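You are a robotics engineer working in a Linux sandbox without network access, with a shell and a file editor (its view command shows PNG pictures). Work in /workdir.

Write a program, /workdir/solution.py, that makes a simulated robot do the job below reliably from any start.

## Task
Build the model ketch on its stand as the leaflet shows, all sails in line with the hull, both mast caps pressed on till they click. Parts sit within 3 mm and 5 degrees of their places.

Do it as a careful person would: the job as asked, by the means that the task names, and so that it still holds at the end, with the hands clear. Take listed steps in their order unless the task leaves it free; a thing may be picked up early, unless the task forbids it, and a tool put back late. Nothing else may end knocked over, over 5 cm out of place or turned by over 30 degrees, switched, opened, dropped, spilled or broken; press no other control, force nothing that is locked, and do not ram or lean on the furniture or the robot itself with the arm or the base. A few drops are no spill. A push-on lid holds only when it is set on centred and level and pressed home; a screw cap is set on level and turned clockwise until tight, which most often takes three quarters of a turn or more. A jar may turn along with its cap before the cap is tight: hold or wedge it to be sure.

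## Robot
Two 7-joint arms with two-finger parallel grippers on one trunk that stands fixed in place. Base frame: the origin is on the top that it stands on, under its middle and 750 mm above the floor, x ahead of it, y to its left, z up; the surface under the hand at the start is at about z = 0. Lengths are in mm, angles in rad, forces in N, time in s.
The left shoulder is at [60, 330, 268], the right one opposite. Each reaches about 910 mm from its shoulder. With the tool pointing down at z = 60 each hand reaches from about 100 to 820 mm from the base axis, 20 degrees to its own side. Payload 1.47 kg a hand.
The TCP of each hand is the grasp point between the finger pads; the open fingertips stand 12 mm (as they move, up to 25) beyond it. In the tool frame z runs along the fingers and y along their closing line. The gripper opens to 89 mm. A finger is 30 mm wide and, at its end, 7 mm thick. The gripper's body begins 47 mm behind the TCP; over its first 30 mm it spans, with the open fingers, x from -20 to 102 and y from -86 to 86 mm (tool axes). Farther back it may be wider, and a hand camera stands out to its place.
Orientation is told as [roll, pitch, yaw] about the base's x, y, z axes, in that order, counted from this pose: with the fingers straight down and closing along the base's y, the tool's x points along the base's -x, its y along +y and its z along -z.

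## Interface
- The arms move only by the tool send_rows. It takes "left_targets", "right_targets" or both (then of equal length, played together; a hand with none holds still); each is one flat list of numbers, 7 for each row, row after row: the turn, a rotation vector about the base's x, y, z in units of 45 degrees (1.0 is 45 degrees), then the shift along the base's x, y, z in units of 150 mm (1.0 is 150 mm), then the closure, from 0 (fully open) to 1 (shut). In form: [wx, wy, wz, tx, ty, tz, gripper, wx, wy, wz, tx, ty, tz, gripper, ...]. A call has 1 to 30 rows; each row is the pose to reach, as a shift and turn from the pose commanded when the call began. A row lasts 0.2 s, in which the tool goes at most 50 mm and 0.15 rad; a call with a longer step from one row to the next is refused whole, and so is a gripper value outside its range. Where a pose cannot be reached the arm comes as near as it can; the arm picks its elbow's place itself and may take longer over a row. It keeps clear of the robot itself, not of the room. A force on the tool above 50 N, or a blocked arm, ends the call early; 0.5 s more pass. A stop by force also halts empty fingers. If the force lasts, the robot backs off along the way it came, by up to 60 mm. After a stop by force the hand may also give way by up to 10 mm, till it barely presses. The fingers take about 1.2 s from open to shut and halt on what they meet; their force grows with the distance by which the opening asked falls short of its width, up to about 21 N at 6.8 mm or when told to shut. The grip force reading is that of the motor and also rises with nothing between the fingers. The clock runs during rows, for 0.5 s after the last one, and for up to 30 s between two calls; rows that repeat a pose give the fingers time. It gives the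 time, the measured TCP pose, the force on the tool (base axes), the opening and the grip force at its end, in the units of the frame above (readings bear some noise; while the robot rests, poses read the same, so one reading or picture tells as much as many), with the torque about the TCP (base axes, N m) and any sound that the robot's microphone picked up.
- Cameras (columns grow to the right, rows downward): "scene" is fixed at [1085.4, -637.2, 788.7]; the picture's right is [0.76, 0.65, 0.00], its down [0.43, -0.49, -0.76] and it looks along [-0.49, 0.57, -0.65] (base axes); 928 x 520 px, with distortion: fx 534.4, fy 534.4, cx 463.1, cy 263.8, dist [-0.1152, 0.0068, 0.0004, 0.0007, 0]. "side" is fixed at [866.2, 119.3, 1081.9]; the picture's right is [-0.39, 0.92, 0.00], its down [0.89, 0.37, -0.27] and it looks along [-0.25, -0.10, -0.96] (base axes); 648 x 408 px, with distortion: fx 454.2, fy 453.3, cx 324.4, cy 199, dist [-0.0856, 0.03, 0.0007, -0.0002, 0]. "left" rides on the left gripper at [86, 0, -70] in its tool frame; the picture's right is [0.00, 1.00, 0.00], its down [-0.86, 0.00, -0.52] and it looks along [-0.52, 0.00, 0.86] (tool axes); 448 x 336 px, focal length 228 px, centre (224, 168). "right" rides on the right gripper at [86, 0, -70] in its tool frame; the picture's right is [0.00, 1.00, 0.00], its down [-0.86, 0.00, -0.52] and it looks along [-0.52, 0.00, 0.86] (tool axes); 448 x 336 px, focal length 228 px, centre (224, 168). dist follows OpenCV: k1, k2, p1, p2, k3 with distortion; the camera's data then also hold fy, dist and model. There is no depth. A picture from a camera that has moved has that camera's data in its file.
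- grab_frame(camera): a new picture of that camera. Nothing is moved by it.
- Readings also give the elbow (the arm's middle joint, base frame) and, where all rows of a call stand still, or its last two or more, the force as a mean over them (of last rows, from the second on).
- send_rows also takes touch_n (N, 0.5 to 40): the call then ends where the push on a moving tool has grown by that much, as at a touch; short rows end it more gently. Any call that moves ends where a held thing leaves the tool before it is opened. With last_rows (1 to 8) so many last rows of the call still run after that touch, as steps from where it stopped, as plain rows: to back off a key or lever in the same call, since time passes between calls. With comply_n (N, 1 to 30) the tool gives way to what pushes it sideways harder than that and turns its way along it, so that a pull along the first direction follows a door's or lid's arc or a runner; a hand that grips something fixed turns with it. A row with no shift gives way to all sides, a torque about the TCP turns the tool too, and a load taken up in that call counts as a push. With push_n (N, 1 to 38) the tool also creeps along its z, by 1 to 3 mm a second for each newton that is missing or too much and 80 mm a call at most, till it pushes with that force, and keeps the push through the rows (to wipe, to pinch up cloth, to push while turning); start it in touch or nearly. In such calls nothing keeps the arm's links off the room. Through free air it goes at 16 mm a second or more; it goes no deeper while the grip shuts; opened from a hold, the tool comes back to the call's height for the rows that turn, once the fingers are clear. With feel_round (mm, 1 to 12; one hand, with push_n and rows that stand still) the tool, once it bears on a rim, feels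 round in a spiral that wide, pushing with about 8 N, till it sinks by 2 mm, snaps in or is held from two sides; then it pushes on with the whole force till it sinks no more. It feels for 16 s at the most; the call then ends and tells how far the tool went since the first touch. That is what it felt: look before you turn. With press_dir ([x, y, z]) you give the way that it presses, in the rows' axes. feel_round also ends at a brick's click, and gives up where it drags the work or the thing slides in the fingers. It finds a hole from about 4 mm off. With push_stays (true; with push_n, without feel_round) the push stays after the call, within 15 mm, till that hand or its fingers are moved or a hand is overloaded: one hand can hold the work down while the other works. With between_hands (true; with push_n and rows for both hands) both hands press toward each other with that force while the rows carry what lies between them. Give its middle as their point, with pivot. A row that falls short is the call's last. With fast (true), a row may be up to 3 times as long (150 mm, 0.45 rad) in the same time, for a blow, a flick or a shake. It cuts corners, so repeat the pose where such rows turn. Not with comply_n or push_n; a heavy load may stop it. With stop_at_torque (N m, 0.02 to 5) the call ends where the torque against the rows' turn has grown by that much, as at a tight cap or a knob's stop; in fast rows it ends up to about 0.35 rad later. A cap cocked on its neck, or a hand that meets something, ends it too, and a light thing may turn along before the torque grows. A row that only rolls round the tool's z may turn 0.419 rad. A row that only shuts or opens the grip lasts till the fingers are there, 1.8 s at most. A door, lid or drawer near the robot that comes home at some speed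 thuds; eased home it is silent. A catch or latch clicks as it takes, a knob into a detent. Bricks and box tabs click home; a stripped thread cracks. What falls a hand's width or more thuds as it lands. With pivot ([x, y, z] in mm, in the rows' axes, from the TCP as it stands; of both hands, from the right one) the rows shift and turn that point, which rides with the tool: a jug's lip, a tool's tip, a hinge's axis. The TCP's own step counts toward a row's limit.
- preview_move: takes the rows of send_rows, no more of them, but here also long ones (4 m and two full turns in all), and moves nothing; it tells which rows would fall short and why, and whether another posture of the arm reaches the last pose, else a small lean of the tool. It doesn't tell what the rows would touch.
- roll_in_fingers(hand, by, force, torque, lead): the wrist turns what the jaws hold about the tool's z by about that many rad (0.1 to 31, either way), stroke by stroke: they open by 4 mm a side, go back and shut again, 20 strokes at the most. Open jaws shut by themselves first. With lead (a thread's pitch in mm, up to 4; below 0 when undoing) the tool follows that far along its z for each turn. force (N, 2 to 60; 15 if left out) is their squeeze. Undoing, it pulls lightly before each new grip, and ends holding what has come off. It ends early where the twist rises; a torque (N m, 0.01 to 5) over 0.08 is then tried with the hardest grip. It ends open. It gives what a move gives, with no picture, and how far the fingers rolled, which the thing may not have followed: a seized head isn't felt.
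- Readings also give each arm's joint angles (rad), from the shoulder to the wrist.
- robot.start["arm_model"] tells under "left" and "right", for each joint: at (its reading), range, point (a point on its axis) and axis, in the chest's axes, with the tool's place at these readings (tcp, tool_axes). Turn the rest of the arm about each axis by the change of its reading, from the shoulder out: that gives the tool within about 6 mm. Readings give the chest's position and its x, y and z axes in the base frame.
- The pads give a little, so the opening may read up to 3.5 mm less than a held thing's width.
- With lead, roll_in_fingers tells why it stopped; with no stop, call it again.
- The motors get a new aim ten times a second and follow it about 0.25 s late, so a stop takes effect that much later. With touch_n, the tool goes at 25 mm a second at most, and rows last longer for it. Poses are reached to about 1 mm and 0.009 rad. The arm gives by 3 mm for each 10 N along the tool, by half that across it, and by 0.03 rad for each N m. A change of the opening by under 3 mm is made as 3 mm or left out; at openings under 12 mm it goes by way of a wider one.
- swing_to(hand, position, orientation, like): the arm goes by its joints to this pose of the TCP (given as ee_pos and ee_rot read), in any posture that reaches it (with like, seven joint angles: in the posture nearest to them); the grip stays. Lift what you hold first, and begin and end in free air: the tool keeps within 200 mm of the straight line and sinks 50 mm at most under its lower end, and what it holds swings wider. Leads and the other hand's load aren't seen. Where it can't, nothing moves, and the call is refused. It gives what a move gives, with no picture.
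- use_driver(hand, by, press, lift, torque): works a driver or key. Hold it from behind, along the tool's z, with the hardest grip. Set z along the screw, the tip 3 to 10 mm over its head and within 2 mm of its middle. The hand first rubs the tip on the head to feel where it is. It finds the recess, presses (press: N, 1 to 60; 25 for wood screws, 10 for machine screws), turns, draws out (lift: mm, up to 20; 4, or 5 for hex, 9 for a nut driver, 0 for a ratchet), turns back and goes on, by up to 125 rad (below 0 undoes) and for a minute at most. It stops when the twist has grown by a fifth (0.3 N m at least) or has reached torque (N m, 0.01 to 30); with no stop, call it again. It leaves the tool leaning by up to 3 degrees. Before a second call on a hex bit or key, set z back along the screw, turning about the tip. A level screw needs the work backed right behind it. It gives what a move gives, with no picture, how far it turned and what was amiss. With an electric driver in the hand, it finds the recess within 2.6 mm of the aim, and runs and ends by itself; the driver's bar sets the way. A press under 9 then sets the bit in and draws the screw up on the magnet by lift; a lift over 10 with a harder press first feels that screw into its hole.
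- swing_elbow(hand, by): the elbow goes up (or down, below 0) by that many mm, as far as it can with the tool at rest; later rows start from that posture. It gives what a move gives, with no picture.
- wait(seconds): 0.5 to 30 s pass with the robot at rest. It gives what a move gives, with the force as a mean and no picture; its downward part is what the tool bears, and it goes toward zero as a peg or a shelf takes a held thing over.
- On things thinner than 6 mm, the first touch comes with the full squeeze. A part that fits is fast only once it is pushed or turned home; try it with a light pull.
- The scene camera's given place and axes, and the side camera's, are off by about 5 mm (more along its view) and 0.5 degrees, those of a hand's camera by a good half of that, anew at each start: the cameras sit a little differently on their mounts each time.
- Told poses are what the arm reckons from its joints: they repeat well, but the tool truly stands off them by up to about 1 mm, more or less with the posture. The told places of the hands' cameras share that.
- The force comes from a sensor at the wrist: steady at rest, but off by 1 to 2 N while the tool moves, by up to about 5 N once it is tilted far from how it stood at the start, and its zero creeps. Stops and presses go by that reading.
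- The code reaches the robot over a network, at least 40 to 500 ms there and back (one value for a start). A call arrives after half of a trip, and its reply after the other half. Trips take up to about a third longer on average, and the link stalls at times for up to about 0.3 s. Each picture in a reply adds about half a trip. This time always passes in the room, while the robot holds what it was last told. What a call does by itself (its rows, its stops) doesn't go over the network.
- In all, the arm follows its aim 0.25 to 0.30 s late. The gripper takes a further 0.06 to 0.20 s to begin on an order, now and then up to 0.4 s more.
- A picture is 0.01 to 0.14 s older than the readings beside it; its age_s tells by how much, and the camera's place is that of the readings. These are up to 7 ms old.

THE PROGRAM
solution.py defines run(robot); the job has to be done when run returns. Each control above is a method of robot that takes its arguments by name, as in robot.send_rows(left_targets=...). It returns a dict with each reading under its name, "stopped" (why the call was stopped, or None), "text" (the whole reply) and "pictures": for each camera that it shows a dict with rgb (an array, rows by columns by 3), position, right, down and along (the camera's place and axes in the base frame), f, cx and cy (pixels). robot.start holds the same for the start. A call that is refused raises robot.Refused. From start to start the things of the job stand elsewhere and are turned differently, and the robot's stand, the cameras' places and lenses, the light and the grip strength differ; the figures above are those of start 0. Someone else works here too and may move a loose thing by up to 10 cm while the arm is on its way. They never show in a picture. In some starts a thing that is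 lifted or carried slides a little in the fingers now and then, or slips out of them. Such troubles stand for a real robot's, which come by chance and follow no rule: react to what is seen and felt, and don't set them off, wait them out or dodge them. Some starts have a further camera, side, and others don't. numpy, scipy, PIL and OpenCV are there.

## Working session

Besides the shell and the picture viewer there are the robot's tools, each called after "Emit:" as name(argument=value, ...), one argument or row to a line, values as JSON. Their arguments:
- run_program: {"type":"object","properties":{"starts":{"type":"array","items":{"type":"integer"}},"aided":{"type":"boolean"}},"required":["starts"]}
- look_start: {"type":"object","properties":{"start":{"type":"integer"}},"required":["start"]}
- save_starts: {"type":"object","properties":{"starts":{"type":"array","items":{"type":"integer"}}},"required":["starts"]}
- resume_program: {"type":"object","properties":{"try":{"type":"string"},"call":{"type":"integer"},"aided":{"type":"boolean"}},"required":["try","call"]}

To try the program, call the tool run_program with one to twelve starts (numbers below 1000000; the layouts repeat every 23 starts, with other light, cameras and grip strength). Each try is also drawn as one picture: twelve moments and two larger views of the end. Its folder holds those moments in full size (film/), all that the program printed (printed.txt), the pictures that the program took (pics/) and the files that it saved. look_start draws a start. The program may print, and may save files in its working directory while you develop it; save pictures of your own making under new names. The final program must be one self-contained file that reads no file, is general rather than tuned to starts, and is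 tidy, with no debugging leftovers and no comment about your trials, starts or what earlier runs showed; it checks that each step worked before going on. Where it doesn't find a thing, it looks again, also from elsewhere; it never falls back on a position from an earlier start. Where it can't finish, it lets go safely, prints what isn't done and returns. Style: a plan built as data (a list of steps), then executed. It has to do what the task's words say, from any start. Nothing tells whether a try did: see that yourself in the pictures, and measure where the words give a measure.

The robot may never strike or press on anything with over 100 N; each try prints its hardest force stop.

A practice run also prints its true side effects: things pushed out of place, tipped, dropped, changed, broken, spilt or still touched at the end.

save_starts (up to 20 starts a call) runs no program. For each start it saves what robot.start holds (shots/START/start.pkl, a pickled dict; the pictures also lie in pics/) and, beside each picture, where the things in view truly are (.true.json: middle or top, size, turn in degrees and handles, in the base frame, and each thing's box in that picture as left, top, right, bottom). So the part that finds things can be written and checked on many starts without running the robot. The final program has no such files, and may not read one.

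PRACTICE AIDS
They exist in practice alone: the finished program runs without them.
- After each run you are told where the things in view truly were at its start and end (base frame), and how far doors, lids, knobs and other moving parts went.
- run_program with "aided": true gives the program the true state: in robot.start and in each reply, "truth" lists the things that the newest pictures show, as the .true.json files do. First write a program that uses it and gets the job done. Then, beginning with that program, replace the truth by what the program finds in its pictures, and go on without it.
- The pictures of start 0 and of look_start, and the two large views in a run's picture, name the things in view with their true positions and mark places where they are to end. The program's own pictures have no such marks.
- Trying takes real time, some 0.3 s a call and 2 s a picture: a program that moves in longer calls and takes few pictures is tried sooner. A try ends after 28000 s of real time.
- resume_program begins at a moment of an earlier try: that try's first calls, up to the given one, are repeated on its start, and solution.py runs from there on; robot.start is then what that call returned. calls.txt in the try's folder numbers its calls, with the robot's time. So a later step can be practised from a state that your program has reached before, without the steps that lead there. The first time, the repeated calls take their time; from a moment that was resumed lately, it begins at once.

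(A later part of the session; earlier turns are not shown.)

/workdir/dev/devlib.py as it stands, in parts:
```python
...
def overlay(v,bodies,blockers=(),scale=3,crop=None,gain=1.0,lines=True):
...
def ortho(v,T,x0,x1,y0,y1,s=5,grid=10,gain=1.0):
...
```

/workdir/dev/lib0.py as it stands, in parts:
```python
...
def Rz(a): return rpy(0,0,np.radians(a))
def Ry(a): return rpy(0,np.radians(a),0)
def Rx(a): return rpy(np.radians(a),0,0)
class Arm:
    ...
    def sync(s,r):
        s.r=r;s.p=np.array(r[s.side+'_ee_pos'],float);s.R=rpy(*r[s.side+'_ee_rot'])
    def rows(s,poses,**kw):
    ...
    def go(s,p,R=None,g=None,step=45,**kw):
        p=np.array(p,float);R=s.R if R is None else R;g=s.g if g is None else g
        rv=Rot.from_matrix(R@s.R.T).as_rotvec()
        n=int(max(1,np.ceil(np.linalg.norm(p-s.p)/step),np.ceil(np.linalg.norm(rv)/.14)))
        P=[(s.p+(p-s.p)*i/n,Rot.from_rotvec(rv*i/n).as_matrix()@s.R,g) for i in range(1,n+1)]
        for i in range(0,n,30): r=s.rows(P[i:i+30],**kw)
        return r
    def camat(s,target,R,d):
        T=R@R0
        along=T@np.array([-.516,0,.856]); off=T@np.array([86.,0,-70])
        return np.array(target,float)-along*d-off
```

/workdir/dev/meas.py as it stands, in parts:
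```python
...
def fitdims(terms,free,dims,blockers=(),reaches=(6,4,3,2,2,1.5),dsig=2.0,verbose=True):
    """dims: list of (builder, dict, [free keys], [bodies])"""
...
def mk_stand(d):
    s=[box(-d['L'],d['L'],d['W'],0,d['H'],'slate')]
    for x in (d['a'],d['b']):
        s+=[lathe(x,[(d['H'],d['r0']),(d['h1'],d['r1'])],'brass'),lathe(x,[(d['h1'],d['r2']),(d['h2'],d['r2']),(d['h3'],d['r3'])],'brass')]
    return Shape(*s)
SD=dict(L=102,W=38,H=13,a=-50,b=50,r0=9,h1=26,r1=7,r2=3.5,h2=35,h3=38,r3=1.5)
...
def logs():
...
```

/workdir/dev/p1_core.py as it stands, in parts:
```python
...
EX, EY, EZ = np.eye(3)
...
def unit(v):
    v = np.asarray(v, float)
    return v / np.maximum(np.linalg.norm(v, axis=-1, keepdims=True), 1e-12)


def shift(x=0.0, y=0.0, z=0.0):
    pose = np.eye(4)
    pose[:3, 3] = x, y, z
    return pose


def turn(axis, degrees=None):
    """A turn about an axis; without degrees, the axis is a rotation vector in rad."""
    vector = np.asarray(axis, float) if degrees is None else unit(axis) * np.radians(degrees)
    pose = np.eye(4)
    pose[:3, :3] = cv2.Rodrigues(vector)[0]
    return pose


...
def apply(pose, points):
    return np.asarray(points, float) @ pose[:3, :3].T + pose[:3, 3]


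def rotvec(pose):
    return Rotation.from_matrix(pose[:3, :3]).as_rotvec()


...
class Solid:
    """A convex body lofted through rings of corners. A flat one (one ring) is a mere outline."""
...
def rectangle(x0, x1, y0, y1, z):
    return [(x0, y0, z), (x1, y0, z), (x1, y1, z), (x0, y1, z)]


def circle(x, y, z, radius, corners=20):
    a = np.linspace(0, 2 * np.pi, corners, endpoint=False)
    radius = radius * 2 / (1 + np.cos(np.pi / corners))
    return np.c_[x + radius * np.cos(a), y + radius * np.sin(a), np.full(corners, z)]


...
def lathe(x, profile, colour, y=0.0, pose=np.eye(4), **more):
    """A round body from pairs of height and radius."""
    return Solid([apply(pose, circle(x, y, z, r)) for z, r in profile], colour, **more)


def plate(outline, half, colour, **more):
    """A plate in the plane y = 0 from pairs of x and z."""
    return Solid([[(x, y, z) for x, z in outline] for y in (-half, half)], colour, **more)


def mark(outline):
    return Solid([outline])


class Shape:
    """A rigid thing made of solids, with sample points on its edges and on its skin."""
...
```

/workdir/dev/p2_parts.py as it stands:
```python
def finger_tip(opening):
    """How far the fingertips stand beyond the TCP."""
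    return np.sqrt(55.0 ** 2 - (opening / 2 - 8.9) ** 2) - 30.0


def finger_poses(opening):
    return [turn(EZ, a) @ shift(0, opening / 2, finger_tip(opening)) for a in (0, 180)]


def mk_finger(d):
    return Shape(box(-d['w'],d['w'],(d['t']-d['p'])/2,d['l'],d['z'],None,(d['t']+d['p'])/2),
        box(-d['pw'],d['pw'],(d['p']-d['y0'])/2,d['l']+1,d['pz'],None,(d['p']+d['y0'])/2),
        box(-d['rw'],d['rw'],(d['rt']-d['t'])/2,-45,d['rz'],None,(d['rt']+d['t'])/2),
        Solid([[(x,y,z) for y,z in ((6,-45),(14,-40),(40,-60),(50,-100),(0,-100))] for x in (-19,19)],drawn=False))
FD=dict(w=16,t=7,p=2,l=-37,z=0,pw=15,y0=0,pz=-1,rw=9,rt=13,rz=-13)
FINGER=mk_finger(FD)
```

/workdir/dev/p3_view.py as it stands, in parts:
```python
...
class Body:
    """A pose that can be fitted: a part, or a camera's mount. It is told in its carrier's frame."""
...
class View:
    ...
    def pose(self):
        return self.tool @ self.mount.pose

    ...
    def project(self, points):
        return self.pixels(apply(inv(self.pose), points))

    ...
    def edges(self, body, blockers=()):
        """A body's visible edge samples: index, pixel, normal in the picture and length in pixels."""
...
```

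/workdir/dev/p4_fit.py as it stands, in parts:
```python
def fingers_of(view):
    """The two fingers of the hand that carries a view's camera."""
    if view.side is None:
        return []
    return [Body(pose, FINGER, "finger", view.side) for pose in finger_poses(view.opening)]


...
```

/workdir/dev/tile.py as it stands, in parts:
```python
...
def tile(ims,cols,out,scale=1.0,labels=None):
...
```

View /workdir/v/a.png

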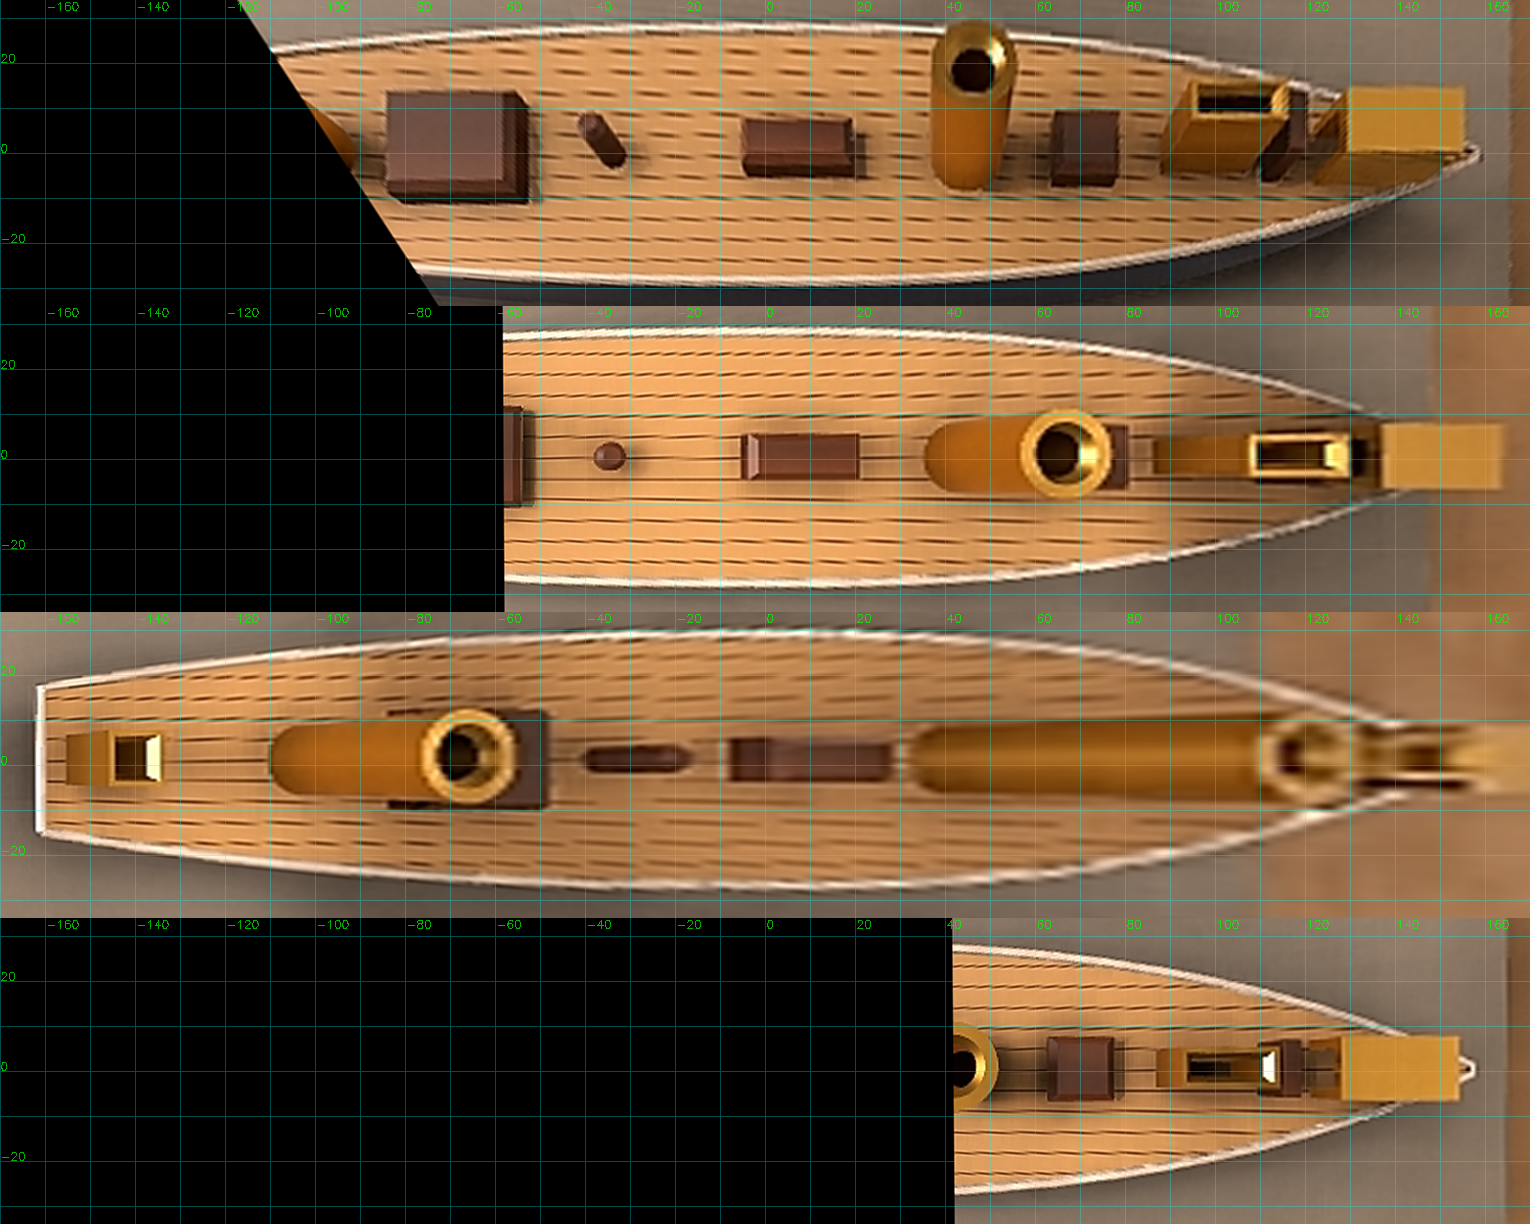

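```bash
cd /workdir/dev; cat >> meas.py <<'EOF'
def outline(d,pre,x0,x1,z,st=(0,.1,.2,.3,.4,.5,.6,.7,.8,.9)):
    xs=[x0+(x1-x0)*s for s in st]+[x1]
    ws=[d[f'{pre}{i}'] for i in range(len(st))]+[.4]
    from scipy.interpolate import CubicSpline
    X=np.linspace(x0,x1,21);W=CubicSpline(xs,ws)(X)
    return np.r_[np.c_[X,-W,np.full(21,z)],np.c_[X,W,np.full(21,z)][::-1]]
def boss(x,l,w,z0,h,c):
    return Solid([rectangle(x-l,x+l,-w,w,z0),rectangle(x-l,x+l,-w,w,z0+h-c),rectangle(x-l+c,x+l-c,-w+c,w-c,z0+h)],'teak')
def mk_blue(d):
    D=d['D']
    top=outline(d,'w',d['x0'],d['x1'],D); bot=top.copy(); bot[:,2]=0; bot[:,1]*=d['bs']; bot[:,0]=np.interp(top[:,0],[d['x0'],d['x1']],[d['bx0'],d['bx1']])
    s=[Solid([bot,top],'navy')]
    s+=[box(d['rx']-d['rl'],d['rx']+d['rl'],d['rw'],D,D+d['rh'],'brass'),mark(rectangle(d['rx']-d['ri'],d['rx']+d['ri'],-d['ri'],d['ri'],D+d['rh']))]
    for k in 'mM':
        s+=[lathe(d[k+'x'],[(D,d['mr']),(D+d[k+'h'],d['mr'])],'brass'),mark(circle(d[k+'x'],0,D+d[k+'h'],d['mi']))]
    for k in 'cdh': s+=[box(d[k+'x']-d[k+'l'],d[k+'x']+d[k+'l'],d[k+'w'],D,D+d[k+'h'],'teak')]
    s+=[lathe(d['kx'],[(D,d['kr']),(D+d['kh'],d['kr'])],'teak')]
    for k in 'fst': s+=[box(d[k+'x']-d[k+'l'],d[k+'x']+d[k+'l'],d[k+'w'],D,D+d[k+'h'],'brass')]
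    s+=[mark(rectangle(d['fx']-d['fil'],d['fx']+d['fil'],-d['fiw'],d['fiw'],D+d['fh']))]
    return Shape(*s)
BD=dict(D=24,x0=-161,x1=159,bs=.93,bx0=-150,bx1=145,rx=-149.5,rl=5.7,rw=5.7,rh=10,ri=4.5,mx=-102,Mx=43,mr=8,mh=21,Mh=22,mi=5.8,
  cx=-69,cl=15,cw=11.5,ch=5,dx=6.5,dl=12.5,dw=4.7,dh=4,hx=70,hl=7.3,hw=7.3,hh=4,kx=-35,kr=3,kh=8,fx=97.5,fl=10.5,fw=4.2,fh=13,fil=9.3,fiw=3,sx=112,sl=2,sw=6,sh=10,tx=133,tl=12,tw=6,th=12,
  **{f'w{i}':w for i,w in enumerate((16.5,21.5,25,27.3,28.6,29,28.5,26.3,21.5,12.8))})
def own_mounts(V,idx):
    out=[]
    for i in idx:
        import copy
        v=copy.copy(V[i]); v.mount=Body(V[i].mount.pose.copy()); out.append(v)
    return out
SL=[.4,.4,.4,.06,.06,.06]
EOF
cat > m3.py <<'EOF'
from meas import *
D=logs();ms=[3,3,3,.3,.3,.3]
L7,V7,M7=D[7];L1,V1,M1=D[1]
b7=Body(shift(675,180,11)@turn(EZ,90),mk_blue(BD),'b7');b1=Body(shift(725,180,11)@turn(EZ,90),mk_blue(BD),'b1')
t7=[(V7[i],b7) for i in (46,47,48,49,52,40,42)]; t1=[(V1[i],b1) for i in range(5,22)]
P=[3,3,.01,.05,.05,1]
fitdims(t7+t1,{b7:P,b1:P,M1['left']:ms},[],reaches=(10,8,6,4,3))
pickle.dump({s:M1[s].pose for s in M1},open('mount1.pkl','wb'))
keys=[k for k in BD if k!='x0']
fitdims(t7+t1,{b7:P,b1:P,M1['left']:ms},[(mk_blue,BD,keys,[b7,b1])],reaches=(4,4,3,3,2,2),verbose=False)
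pickle.dump({s:M1[s].pose for s in M1},open('mount1.pkl','wb'))
v7=own_mounts(V7,(46,47,48,49,52,40,42));v1=own_mounts(V1,range(5,22))
fitdims([(v,b7) for v in v7]+[(v,b1) for v in v1],{b7:P,b1:P,**{v.mount:SL for v in v7+v1}},[(mk_blue,BD,keys,[b7,b1])],reaches=(3,2,2,1.5,1.5,1.5),verbose=False)
print(b7.pose[:3,3],b1.pose[:3,3],{k:round(v,1) for k,v in BD.items()})
def cr(v,b,x,gain=1.1):
    im=overlay(v,[b],fingers_of(v),4,None,gain); c=v.project(apply(b.pose,[x,0,28]))
    x0=int(np.clip(c[0]-95,0,448-190));y0=int(np.clip(c[1]-45,0,336-90)); return im[y0*4:(y0+90)*4,x0*4:(x0+190)*4]
tile([cr(v1[0],b1,-110),cr(v1[2],b1,0),cr(v1[3],b1,90),cr(v1[-2],b1,110)],2,'../v/a.png')
EOF
time python3 m3.py
```

```text
median miss 0.89
  b7 [674.51 180.19  10.98] head 89.92 ch [-0.47  0.3  -0.01 -0.26  0.04 -0.08]
  b1 [724.68 180.74  10.99] head 90.09 ch [-0.44  0.77 -0.01 -0.07 -0.3   0.09]
  mount [ 85.66   3.24 -73.45] head 89.92 ch [-0.76  3.5  -3.54  0.17  0.78 -0.07]
  
[674.28 179.79  10.98] [724.73 180.64  10.99] {'D': 23.0, 'x0': -161, 'x1': 157.9, 'bs': 0.9, 'bx0': -142.5, 'bx1': 145.2, 'rx': -148.6, 'rl': 5.4, 'rw': 5.5, 'rh': 12.6, 'ri': 4.3, 'mx': -100.6, 'Mx': 44.3, 'mr': 7.8, 'mh': 23.9, 'Mh': 23.9, 'mi': 5.5, 'cx': -67.7, 'cl': 14.0, 'cw': 11.0, 'ch': 3.9, 'dx': 7.2, 'dl': 12.0, 'dw': 5.0, 'dh': 4.1, 'hx': 70.2, 'hl': 7.0, 'hw': 7.0, 'hh': 4.0, 'kx': -34.8, 'kr': 2.9, 'kh': 8.4, 'fx': 97.2, 'fl': 9.3, 'fw': 4.0, 'fh': 15.7, 'fil': 9.2, 'fiw': 2.8, 'sx': 112.3, 'sl': 1.9, 'sw': 5.9, 'sh': 10.3, 'tx': 134.3, 'tl': 11.9, 'tw': 6.5, 'th': 10.4, 'w0': 16.9, 'w1': 21.8, 'w2': 25.2, 'w3': 27.5, 'w4': 28.8, 'w5': 29.2, 'w6': 28.8, 'w7': 26.8, 'w8': 22.1, 'w9': 14.4}
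real	0m8.534s
user	0m11.991s
sys	0m0.236s
```

View /workdir/v/a.png

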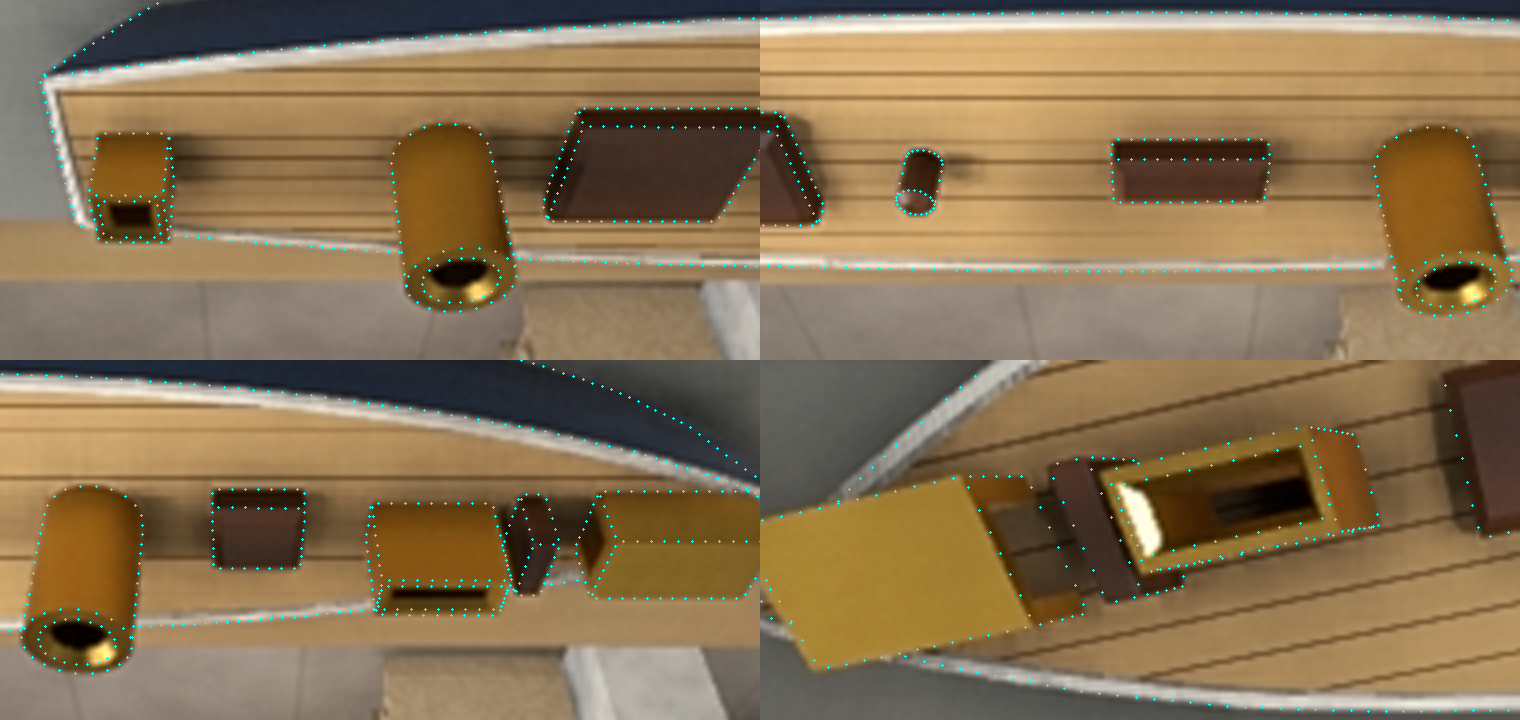

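```bash
cd /workdir/dev
cat > m4.py <<'EOF'
from meas import *
D=logs()
L,V,M=D[7]
def side(x,y): # x along base y, y up, seen from +x
    T=np.eye(4);T[:3,0]=EY;T[:3,1]=EZ;T[:3,2]=EX;T[:3,3]=(x,y,0);return T
ims=[ortho(V[16],side(410,-346),-80,80,0,160,3),ortho(V[15],side(495,-349),-80,80,0,160,3),ortho(V[50],side(490,238),-80,80,5,165,3,gain=1.3),
 ortho(V[54],side(410,306),-55,55,0,110,4.36,gain=1.3),ortho(V[18],side(600,-402),-55,55,0,110,4.36),ortho(V[51],side(490,238),-80,80,5,165,3,gain=1.3)]
tile(ims,3,'../v/a.png')
EOF
python3 m4.py
```

```text
(no output)
```

View /workdir/v/a.png

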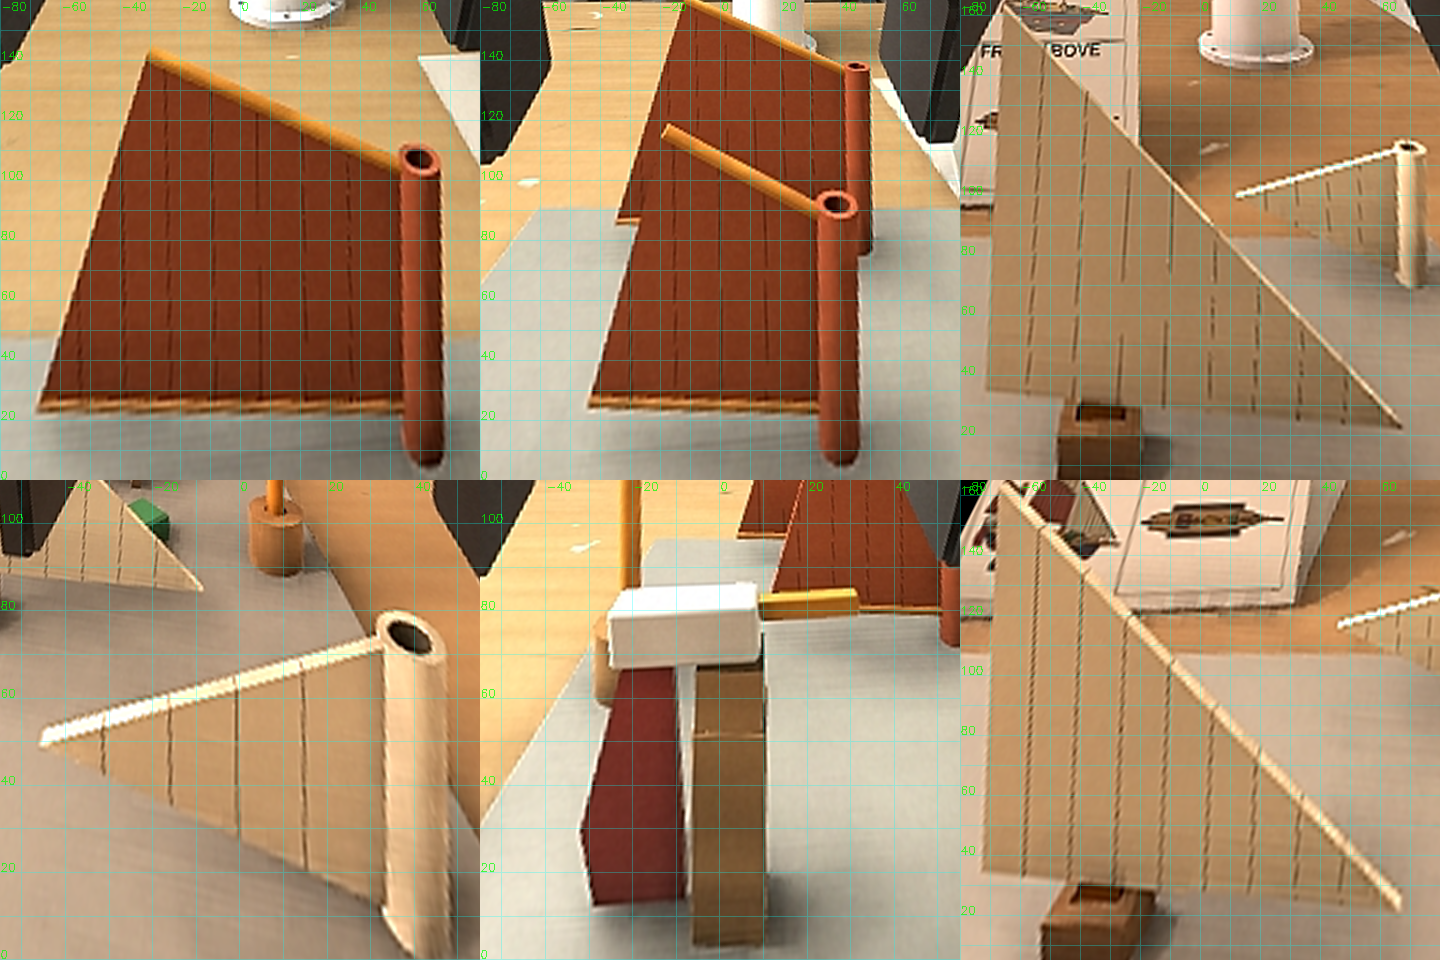

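```bash
cd /workdir/dev; cat >> meas.py <<'EOF'
def bar(a,b,r,half,col):
    a=np.array(a,float);b=np.array(b,float);n=unit(b-a)[::-1]*(1,-1)*r
    return plate([a-n,b-n,b+n,a+n],half,col)
def mk_sail(d):
    return Shape(lathe(0,[(0,d['r']),(d['h'],d['r'])],'tan'),mark(circle(0,0,d['h'],d['ri'])),
      plate([(-6,d['z0']),(d['x1'],d['z1']),(d['x2'],d['z2']),(-6,d['z3'])],d['t'],'tan'))
def mk_top(d):
    return Shape(lathe(0,[(0,d['r']),(d['h'],d['r'])],'tan'),mark(circle(0,0,d['h'],d['ri'])),
      plate([(-6,d['z0']),(d['x1'],d['z1']),(-6,d['z3'])],d['t'],'tan'))
def mk_fore(d): return Shape(plate([(d['x0'],d['z0']),(d['x1'],d['z1']),(d['x2'],d['z2'])],d['t'],'tan'))
def mk_rud(d):
    return Shape(box(d['x0'],d['x1'],d['w'],d['z0'],d['z1'],'w'),box(d['x1'],d['x2'],d['tw'],d['tz0'],d['tz1'],'o'),
       plate([(d['bx0'],d['z0']),(d['bx1'],d['bz1']),(d['bx2'],d['bz2']),(d['bx3'],d['bz2']),(d['bx3'],d['z0'])],d['bt'],'r'))
def mk_mast(d): return Shape(lathe(0,[(0,d['r']),(d['h']-d['c'],d['r']),(d['h'],d['rt'])],'o'),mark(circle(0,0,d['h']-d['wl'],d['r']+.15)))
def mk_hold(d): return Shape(lathe(0,[(0,d['r']),(d['h'],d['r'])],'o'))
def mk_blk(d): return Shape(box(-d['l'],d['l'],d['w'],0,d['h'],'o'))
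AX=turn(EY,90)
def mk_sprit(d): return Shape(box(0,d['a'],d['w'],-d['w'],d['w'],'o'),lathe(0,[(d['a'],d['r0']),(d['b'],d['r1'])],'o',pose=AX),lathe(0,[(d['b'],d['r1']),(d['c'],d['r2'])],'o',pose=AX))
def mk_red(d):
    top=outline(d,'w',d['x0'],d['x1'],d['D']); bot=top.copy(); bot[:,2]=0; bot[:,1]*=.4; bot[:,0]=np.interp(top[:,0],[d['x0'],d['x1']],[-120,120])
    mid=top.copy(); mid[:,2]=d['D']-8; mid[:,1]*=.88; mid[:,0]*=.96
    return Shape(Solid([bot,mid,top],'red'),*[lathe(d[k],[(d['D'],d['r']),(d['D']+d['h'],d['r'])],'o') for k in 'ab'])
def mk_cabin(d): return Shape(box(-d['l'],d['l'],d['w'],0,d['h'],'w'),box(-d['L'],d['L'],d['W'],d['h'],d['H'],'r'),lathe(0,[(d['H'],d['r']),(d['p'],d['r'])],'b'))
def mk_hatch(d): return Shape(Solid([rectangle(-d['l'],d['l'],-d['l'],d['l'],0),rectangle(-d['l'],d['l'],-d['l'],d['l'],d['h']),rectangle(-d['L'],d['L'],-d['L'],d['L'],d['H'])],'g'))
def mk_cask(d): return Shape(lathe(0,[(0,d['r0']),(d['H']*.3,d['r1']),(d['H']*.7,d['r1']),(d['H'],d['r0'])],'b'))
def mk_buoy(d):
    return Shape(lathe(0,[(d['H']/2*(1-np.cos(a)),d['R']-d['H']/2*(1-np.sin(a))) for a in np.linspace(0,np.pi,7)],'o'),mark(circle(0,0,d['H']*.7,d['ri'])))
def mk_cap(d): return Shape(lathe(0,[(0,d['r']),(d['h'],d['r']),(d['h']+.5*(d['H']-d['h']),d['r1']),(d['h']+.85*(d['H']-d['h']),d['r2']),(d['H'],d['r3'])],'b'),mark(circle(0,0,0,d['ri'])[::-1]))
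def lens(l,w,z,e):
    a=np.linspace(-1,1,13);W=w*(1-np.abs(a)**e)+.3
    return np.r_[np.c_[a*l,-W,np.full(13,z)],np.c_[a*l,W,np.full(13,z)][::-1]]
def mk_dinghy(d): return Shape(Solid([lens(d['l0'],d['w0'],0,d['e']),lens(d['l1'],d['w1'],8,d['e']),lens(d['l2'],d['w2'],13,d['e']),lens(d['l3'],d['w3'],d['H'],d['e'])],'y'))
EOF
cat > m5.py <<'EOF'
from meas import *
D=logs()
L,V,M=D[7];L1,V1,M1=D[1]
st=Body(shift(549,-65,11)@turn(EZ,90),mk_stand(SD),'stand')
fitdims([(V1[i],st) for i in range(26,32)],{st:[1,1,.01,.01,.01,1],M1['right']:[3,3,3,.3,.3,.3]},[],reaches=(10,8,6,4,3,2,2))
pickle.dump({s:M1[s].pose for s in M1},open('mount1.pkl','wb'))
Z=turn(EZ,90);F=[2,2,.01,1.5,1.5,2];P=[3,3,.01,.01,.01,3]
def B(x,y,z,yaw,mk,d,name,R=np.eye(4)): return Body(shift(x,y,z)@turn(EZ,yaw)@R,mk(d),name)
dd=dict(
 large=(mk_sail,dict(r=7,h=95,ri=4.8,z0=12,x1=-128,z1=12,x2=-91,z2=131,z3=95,t=1.5)),
 small=(mk_sail,dict(r=7,h=80,ri=4.8,z0=12,x1=-83,z1=13,x2=-57,z2=106,z3=80,t=1.5)),
 top=(mk_top,dict(r=7,h=62,ri=4.8,z0=2,x1=-84,z1=40,z3=61,t=1.5)),
 fore=(mk_fore,dict(x0=-38,z0=23,x1=-33,z1=152,x2=101,z2=12,t=1.5)),
 rud=(mk_rud,dict(x0=-28,x1=7,w=5.5,z0=14,z1=28,x2=30,tw=2,tz0=22,tz1=26,bx0=-25,bx1=-34,bz1=-27,bx2=-31,bz2=-41,bx3=-11,bt=2)),
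 long=(mk_mast,dict(r=4,h=196,c=5,rt=2,wl=20)),short=(mk_mast,dict(r=4,h=120,c=5,rt=2,wl=20)),
 h1=(mk_hold,dict(r=11,h=20)),h2=(mk_hold,dict(r=11,h=20)),post=(mk_blk,dict(l=7.5,w=7.5,h=58)),fblk=(mk_blk,dict(l=12,w=7,h=16)),
 sprit=(mk_sprit,dict(a=60,w=4,r0=4,b=82,r1=3.2,c=95,r2=2.6)),
 red=(mk_red,dict(D=24,x0=-147.5,x1=147.5,a=-75,b=60,r=4,h=10,**{f'w{i}':w*27/29 for i,w in enumerate((16.5,21.5,25,27.3,28.6,29,28.5,26.3,21.5,12.8))})),
 cabin=(mk_cabin,dict(l=17.5,w=14.5,h=19,L=18.5,W=15.5,H=21,r=3,p=29)),hatch=(mk_hatch,dict(l=11,h=11,L=9,H=14)),cask=(mk_cask,dict(r0=7,r1=8,H=20)),
 buoy=(mk_buoy,dict(R=12,H=8,ri=4)),cap=(mk_cap,dict(r=7.5,h=13,H=19,r1=6.5,r2=4,r3=1.5,ri=5)),
 dinghy=(mk_dinghy,dict(l0=27,w0=12,l1=26,w1=10.5,l2=24,w2=7,l3=22,w3=1.5,H=16,e=2)))
def mkb(n,x,y,z,yaw,R=np.eye(4)): return B(x,y,z,yaw,*dd[n],n,R)
LY=turn(EY,90)@shift(0,0,-9.5)
S7=[(mkb('large',410,-285,11,90),F,(14,16,23)),(mkb('small',495,-310,11,90),F,(14,15,16,17,22,23)),(mkb('top',410,345,11,90),F,(50,52,53,54,55)),
 (mkb('fore',490,205,11,90),[.5,.01,.01,.01,1.5,2],(50,51,52,55,53)),(mkb('rud',600,-400,56,90),[1,.01,.01,3,2,2],(15,17,18,19,20,21,22,23)),
 (mkb('long',525,345,11,90),F,(50,51,52,55)),(mkb('short',525,-445,11,90),F,(15,17,18,20,22)),(mkb('h1',525,345,11,90),P,(50,51,52,53,54,55)),(mkb('h2',525,-445,11,90),P,(15,17,19,20,22)),
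 (mkb('post',600,-400,11,90),P,(17,18,19,20,21,14)),(mkb('fblk',490,205,11,90),P,(43,50,51,54,55)),(mkb('sprit',600,211.5,25,90),[2,2,1,.1,.1,2],(47,50,52,42,49)),
 (mkb('red',699,-433,11,-105),P,(19,20,21,24,25,26,22)),(mkb('cabin',587,-507,0,172),P,(17,18,19,20,21,26,27)),(mkb('hatch',540,277,11,-132),P,(42,43,49,50,51,52)),
 (mkb('dinghy',558,165,11,107),P,(42,43,50,52,38))]
S1=[(mkb('cask',656,-201,11,0),P,(34,37,44,45,46)),(mkb('buoy',707,-103,11,0),P,(34,37,42,43)),(mkb('cap',666,136,18.5,134,LY),[3,3,.01,.01,.01,10],(5,6,7,11,12,16,17,18,24))]
ims=[]
for VV,S in ((V,S7),(V1,S1)):
  blk=[s[0] for s in S]
  for b,sg,idx in S:
    mk,d=dd[b.name]; vs=own_mounts(VV,idx); t=[(v,b) for v in vs]
    keys=[k for k in d if (b.name,k) not in (('red','x0'),)]
    fitdims(t,{b:sg},[],blk,reaches=(8,6,4),verbose=False)
    fitdims(t,{b:sg},[(mk,d,keys,[b])],blk,reaches=(6,5,4,3,3),verbose=False)
    fitdims(t,{b:sg,**{v.mount:SL for v in vs}},[(mk,d,keys,[b])],blk,reaches=(3,2,2,1.5,1.5),verbose=False)
    print(b.name,b.pose[:3,3],np.degrees(rotvec(b.pose@inv(Z))),{k:round(x,1) for k,x in d.items()})
    best=max(vs,key=lambda v:v.edges(b,blk+fingers_of(v))[3].sum())
    px=best.edges(b,blk)[1]; w=float(np.clip(np.ptp(px,axis=0).max()+16,40,330))
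    ims.append(cv2.resize(overlay(best,[b],blk+fingers_of(best),max(2,int(300/w)),(w,w),1.15),(280,280),interpolation=cv2.INTER_AREA))
tile(ims,7,'../v/a.png')
pickle.dump({k:v[1] for k,v in dd.items()},open('dims.pkl','wb'))
EOF
time python3 m5.py
```

```text
median miss 0.47
  stand [549.79 -65.91  11.  ] head 89.96 ch [ 0.8  -0.91  0.   -0.    0.   -0.04]
  mount [ 85.41   1.29 -70.07] head 90.06 ch [-0.64  1.31  0.89  0.02  0.27  0.06]
  
large [ 409.35 -284.68   11.89] [ 0.83 -0.28  0.29] {'r': 6.7, 'h': 93.6, 'ri': 4.3, 'z0': 12.4, 'x1': -127.6, 'z1': 15.1, 'x2': -89.9, 'z2': 132.0, 'z3': 93.2, 't': 2.3}
small [ 494.15 -309.49   11.4 ] [ 0.58 -0.12  0.28] {'r': 6.7, 'h': 79.4, 'ri': 4.1, 'z0': 9.6, 'x1': -83.5, 'z1': 12.7, 'x2': -56.3, 'z2': 107.7, 'z3': 80.2, 't': 0.1}
top [409.4  345.25  11.56] [ 0.81 -0.    0.14] {'r': 6.8, 'h': 63.0, 'ri': 4.2, 'z0': 3.3, 'x1': -84.1, 'z1': 41.0, 'z3': 62.1, 't': 1.6}
fore [489.57 204.99  11.02] [-0.01  0.11 -0.11] {'x0': -38.4, 'z0': 24.7, 'x1': -32.7, 'z1': 152.7, 'x2': 100.1, 'z2': 12.6, 't': 1.6}
rud [ 599.09 -400.36   56.08] [3.04 0.07 0.03] {'x0': -27.5, 'x1': 7.9, 'w': 5.9, 'z0': 14.6, 'z1': 25.9, 'x2': 31.4, 'tw': 1.8, 'tz0': 21.4, 'tz1': 25.2, 'bx0': -22.6, 'bx1': -34.7, 'bz1': -24.4, 'bx2': -32.6, 'bz2': -41.3, 'bx3': -11.7, 'bt': 1.9}
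long [524.73 343.98  11.  ] [-0.29 -0.06  3.58] {'r': 3.8, 'h': 196.3, 'c': 3.6, 'rt': 1.7, 'wl': 24.3}
short [ 524.12 -444.19   11.  ] [ 0.15 -0.13 -2.65] {'r': 3.8, 'h': 120.8, 'c': 4.2, 'rt': 1.4, 'wl': 24.5}
h1 [524.95 345.07  11.  ] [-0.  -0.   1.7] {'r': 12.8, 'h': 24.0}
h2 [ 523.73 -444.69   11.  ] [ 0.   -0.   -0.22] {'r': 13.0, 'h': 23.7}
post [ 599.23 -399.33   11.  ] [0.   0.   1.49] {'l': 7.9, 'w': 7.4, 'h': 62.0}
fblk [489.72 204.76  11.  ] [-0.    0.    0.25] {'l': 13.3, 'w': 7.4, 'h': 16.0}
sprit [599.64 211.98  25.55] [-0.   -0.01  0.14] {'a': 61.1, 'w': 4.1, 'r0': 3.8, 'b': 79.1, 'r1': 3.0, 'c': 94.4, 'r2': 2.5}
red [ 696.11 -432.41   11.  ] [  0.     0.   164.73] {'D': 25.4, 'x0': -147.5, 'x1': 148.9, 'a': -75.5, 'b': 61.4, 'r': 3.8, 'h': 8.6, 'w0': 11.7, 'w1': 17.9, 'w2': 22.1, 'w3': 24.9, 'w4': 26.4, 'w5': 26.8, 'w6': 26.4, 'w7': 24.2, 'w8': 19.6, 'w9': 11.6}
cabin [ 586.29 -507.19   -0.  ] [-0.   -0.   82.19] {'l': 18.2, 'w': 15.4, 'h': 19.2, 'L': 19.1, 'W': 15.5, 'H': 19.2, 'r': 3.2, 'p': 27.3}
hatch [539.24 277.05  11.  ] [ -0.     0.   138.45] {'l': 10.9, 'h': 11.8, 'L': 9.8, 'H': 14.0}
dinghy [557.53 164.57  11.  ] [ 0.    0.   16.87] {'l0': 26.4, 'w0': 11.2, 'l1': 26.0, 'w1': 10.9, 'l2': 22.9, 'w2': 8.2, 'l3': 20.5, 'w3': 0.4, 'H': 17.9, 'e': 2.2}
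cask [ 655.55 -202.17   11.  ] [  0.    -0.   -90.82] {'r0': 7.5, 'r1': 7.7, 'H': 19.8}
buoy [ 706.9  -104.08   11.  ] [  0.    -0.   -92.87] {'R': 11.9, 'H': 8.9, 'ri': 4.0}
cap [672.07 129.39  18.5 ] [-85.17 -34.33  34.33] {'r': 7.0, 'h': 13.1, 'H': 18.4, 'r1': 6.0, 'r2': 4.0, 'r3': 2.4, 'ri': 5.8}
real	0m6.723s
user	0m7.509s
sys	0m0.176s
```

View /workdir/v/a.png

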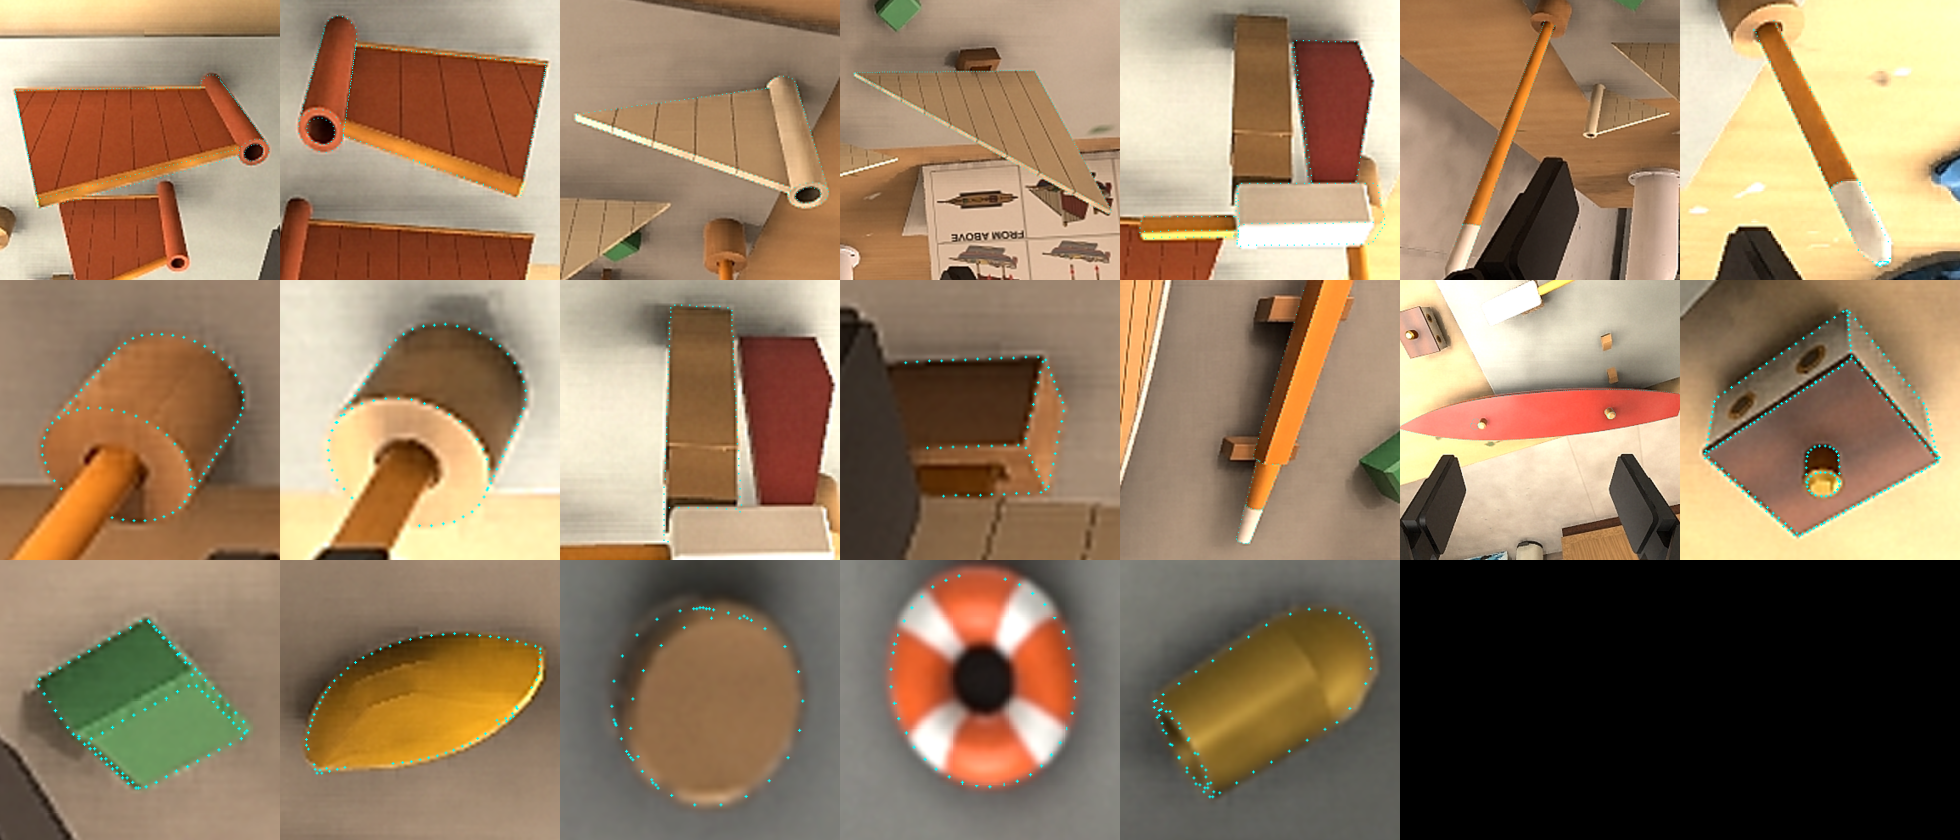

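```bash
cd /workdir
cat > dev/e4.py <<'EOF'
LOG=[]
def run(robot):
    L=Arm(robot,'left');A=Arm(robot,'right')
    def snap(a,tag,o=None):
        g=robot.grab_frame(camera=a.side)
        LOG.append(dict(tag=tag,side=a.side,cam=g['pictures'][a.side],p=a.p.copy(),R=a.R.copy(),q=a.r[a.side+'_joint angles'],open=a.r[a.side+'_opening'],other=None if o is None else (o.p.copy(),o.R.copy(),o.r[o.side+'_opening'])))
        pickle.dump(LOG,open('log.pkl','wb'))
    def say(a,t): print(t,a.r['stopped'],a.p,a.r[a.side+'_ft_force'],a.r[a.side+'_opening'],a.r[a.side+'_grip_force'],a.r['time'])
    L.go([400,330,330]);
    for a,y,yaw in ((A,-170,-90),(L,60,90)):
        a.go([570,y,200],Rz(yaw),1); a.go([570,y,45]); snap(a,'shut')
        r=a.go([570,y,25],touch_n=3,step=3); say(a,'touch')
        if a is A: print(r['text'])
        r=robot.wait(seconds=1); a.sync(r); say(a,'wait')
        a.rows([(a.p,a.R,1)]*2); say(a,'still')
        a.go(a.p+[0,0,1]); say(a,'up1');a.go(a.p+[0,0,1]); say(a,'up2')
        a.go([570,y,200],g=0); a.go([430,330*np.sign(y),330])
    def show(a,o,tag,xyz,yaw,w,depth):
        s=1 if a is A else -1
        a.go([*a.p[:2],300]); a.go([xyz[0],xyz[1],230],Rz(yaw),1-(w+22)/89); a.go(xyz); snap(a,tag+' pre')
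        a.rows([(a.p,a.R,1)]); say(a,tag); snap(a,tag+' grip'); p0=a.p.copy();R0_=a.R.copy()
        a.go(a.p+[0,0,30],step=10); a.go([*a.p[:2],230]); snap(a,tag+' lift')
        a.go([500,-40-s*80,300],Rz(-90*s)); a.go([500,-40,300],Rx(70*s)@Rz(-90*s))
        t=a.p+a.R@np.array([0,0,-depth])
        for pitch,d in ((0,150),(35,150)):
            R=Rx(-75*s)@Ry(pitch)
            o.go([430,330*s,330],R); o.go(o.camat(t,R,d+(60 if 'hull' in tag else 0)),R); snap(o,tag,a)
        o.go([430,330*s,330]); o.go([430,330*s,330],Rz(0)); snap(a,tag+' after')
        a.go([500,-40-s*80,300],Rz(-90*s)); a.go([p0[0],p0[1],230],R0_); a.go(p0+[0,0,30]); a.go(p0,touch_n=5,step=5); say(a,'down')
        a.rows([(a.p,a.R,1-(w+22)/89)]); a.go([*a.p[:2],230]); a.go([430,-330*s,330])
    show(A,L,'red hull',[699,-433,42],-105,54,30)
    show(A,L,'rudder',[600,-410,94],-90,12,35)
    show(A,L,'cabin',[587,-507,28],-8,31,28)
    show(L,A,'blue hull',[675,180,38],90,58,27)
    show(L,A,'dinghy',[558,165,39],107,24,28)
    show(L,A,'foresail',[490,200,125],90,3,100)
EOF
cat dev/lib0.py dev/e4.py > solution.py
```

```text
(no output)
```

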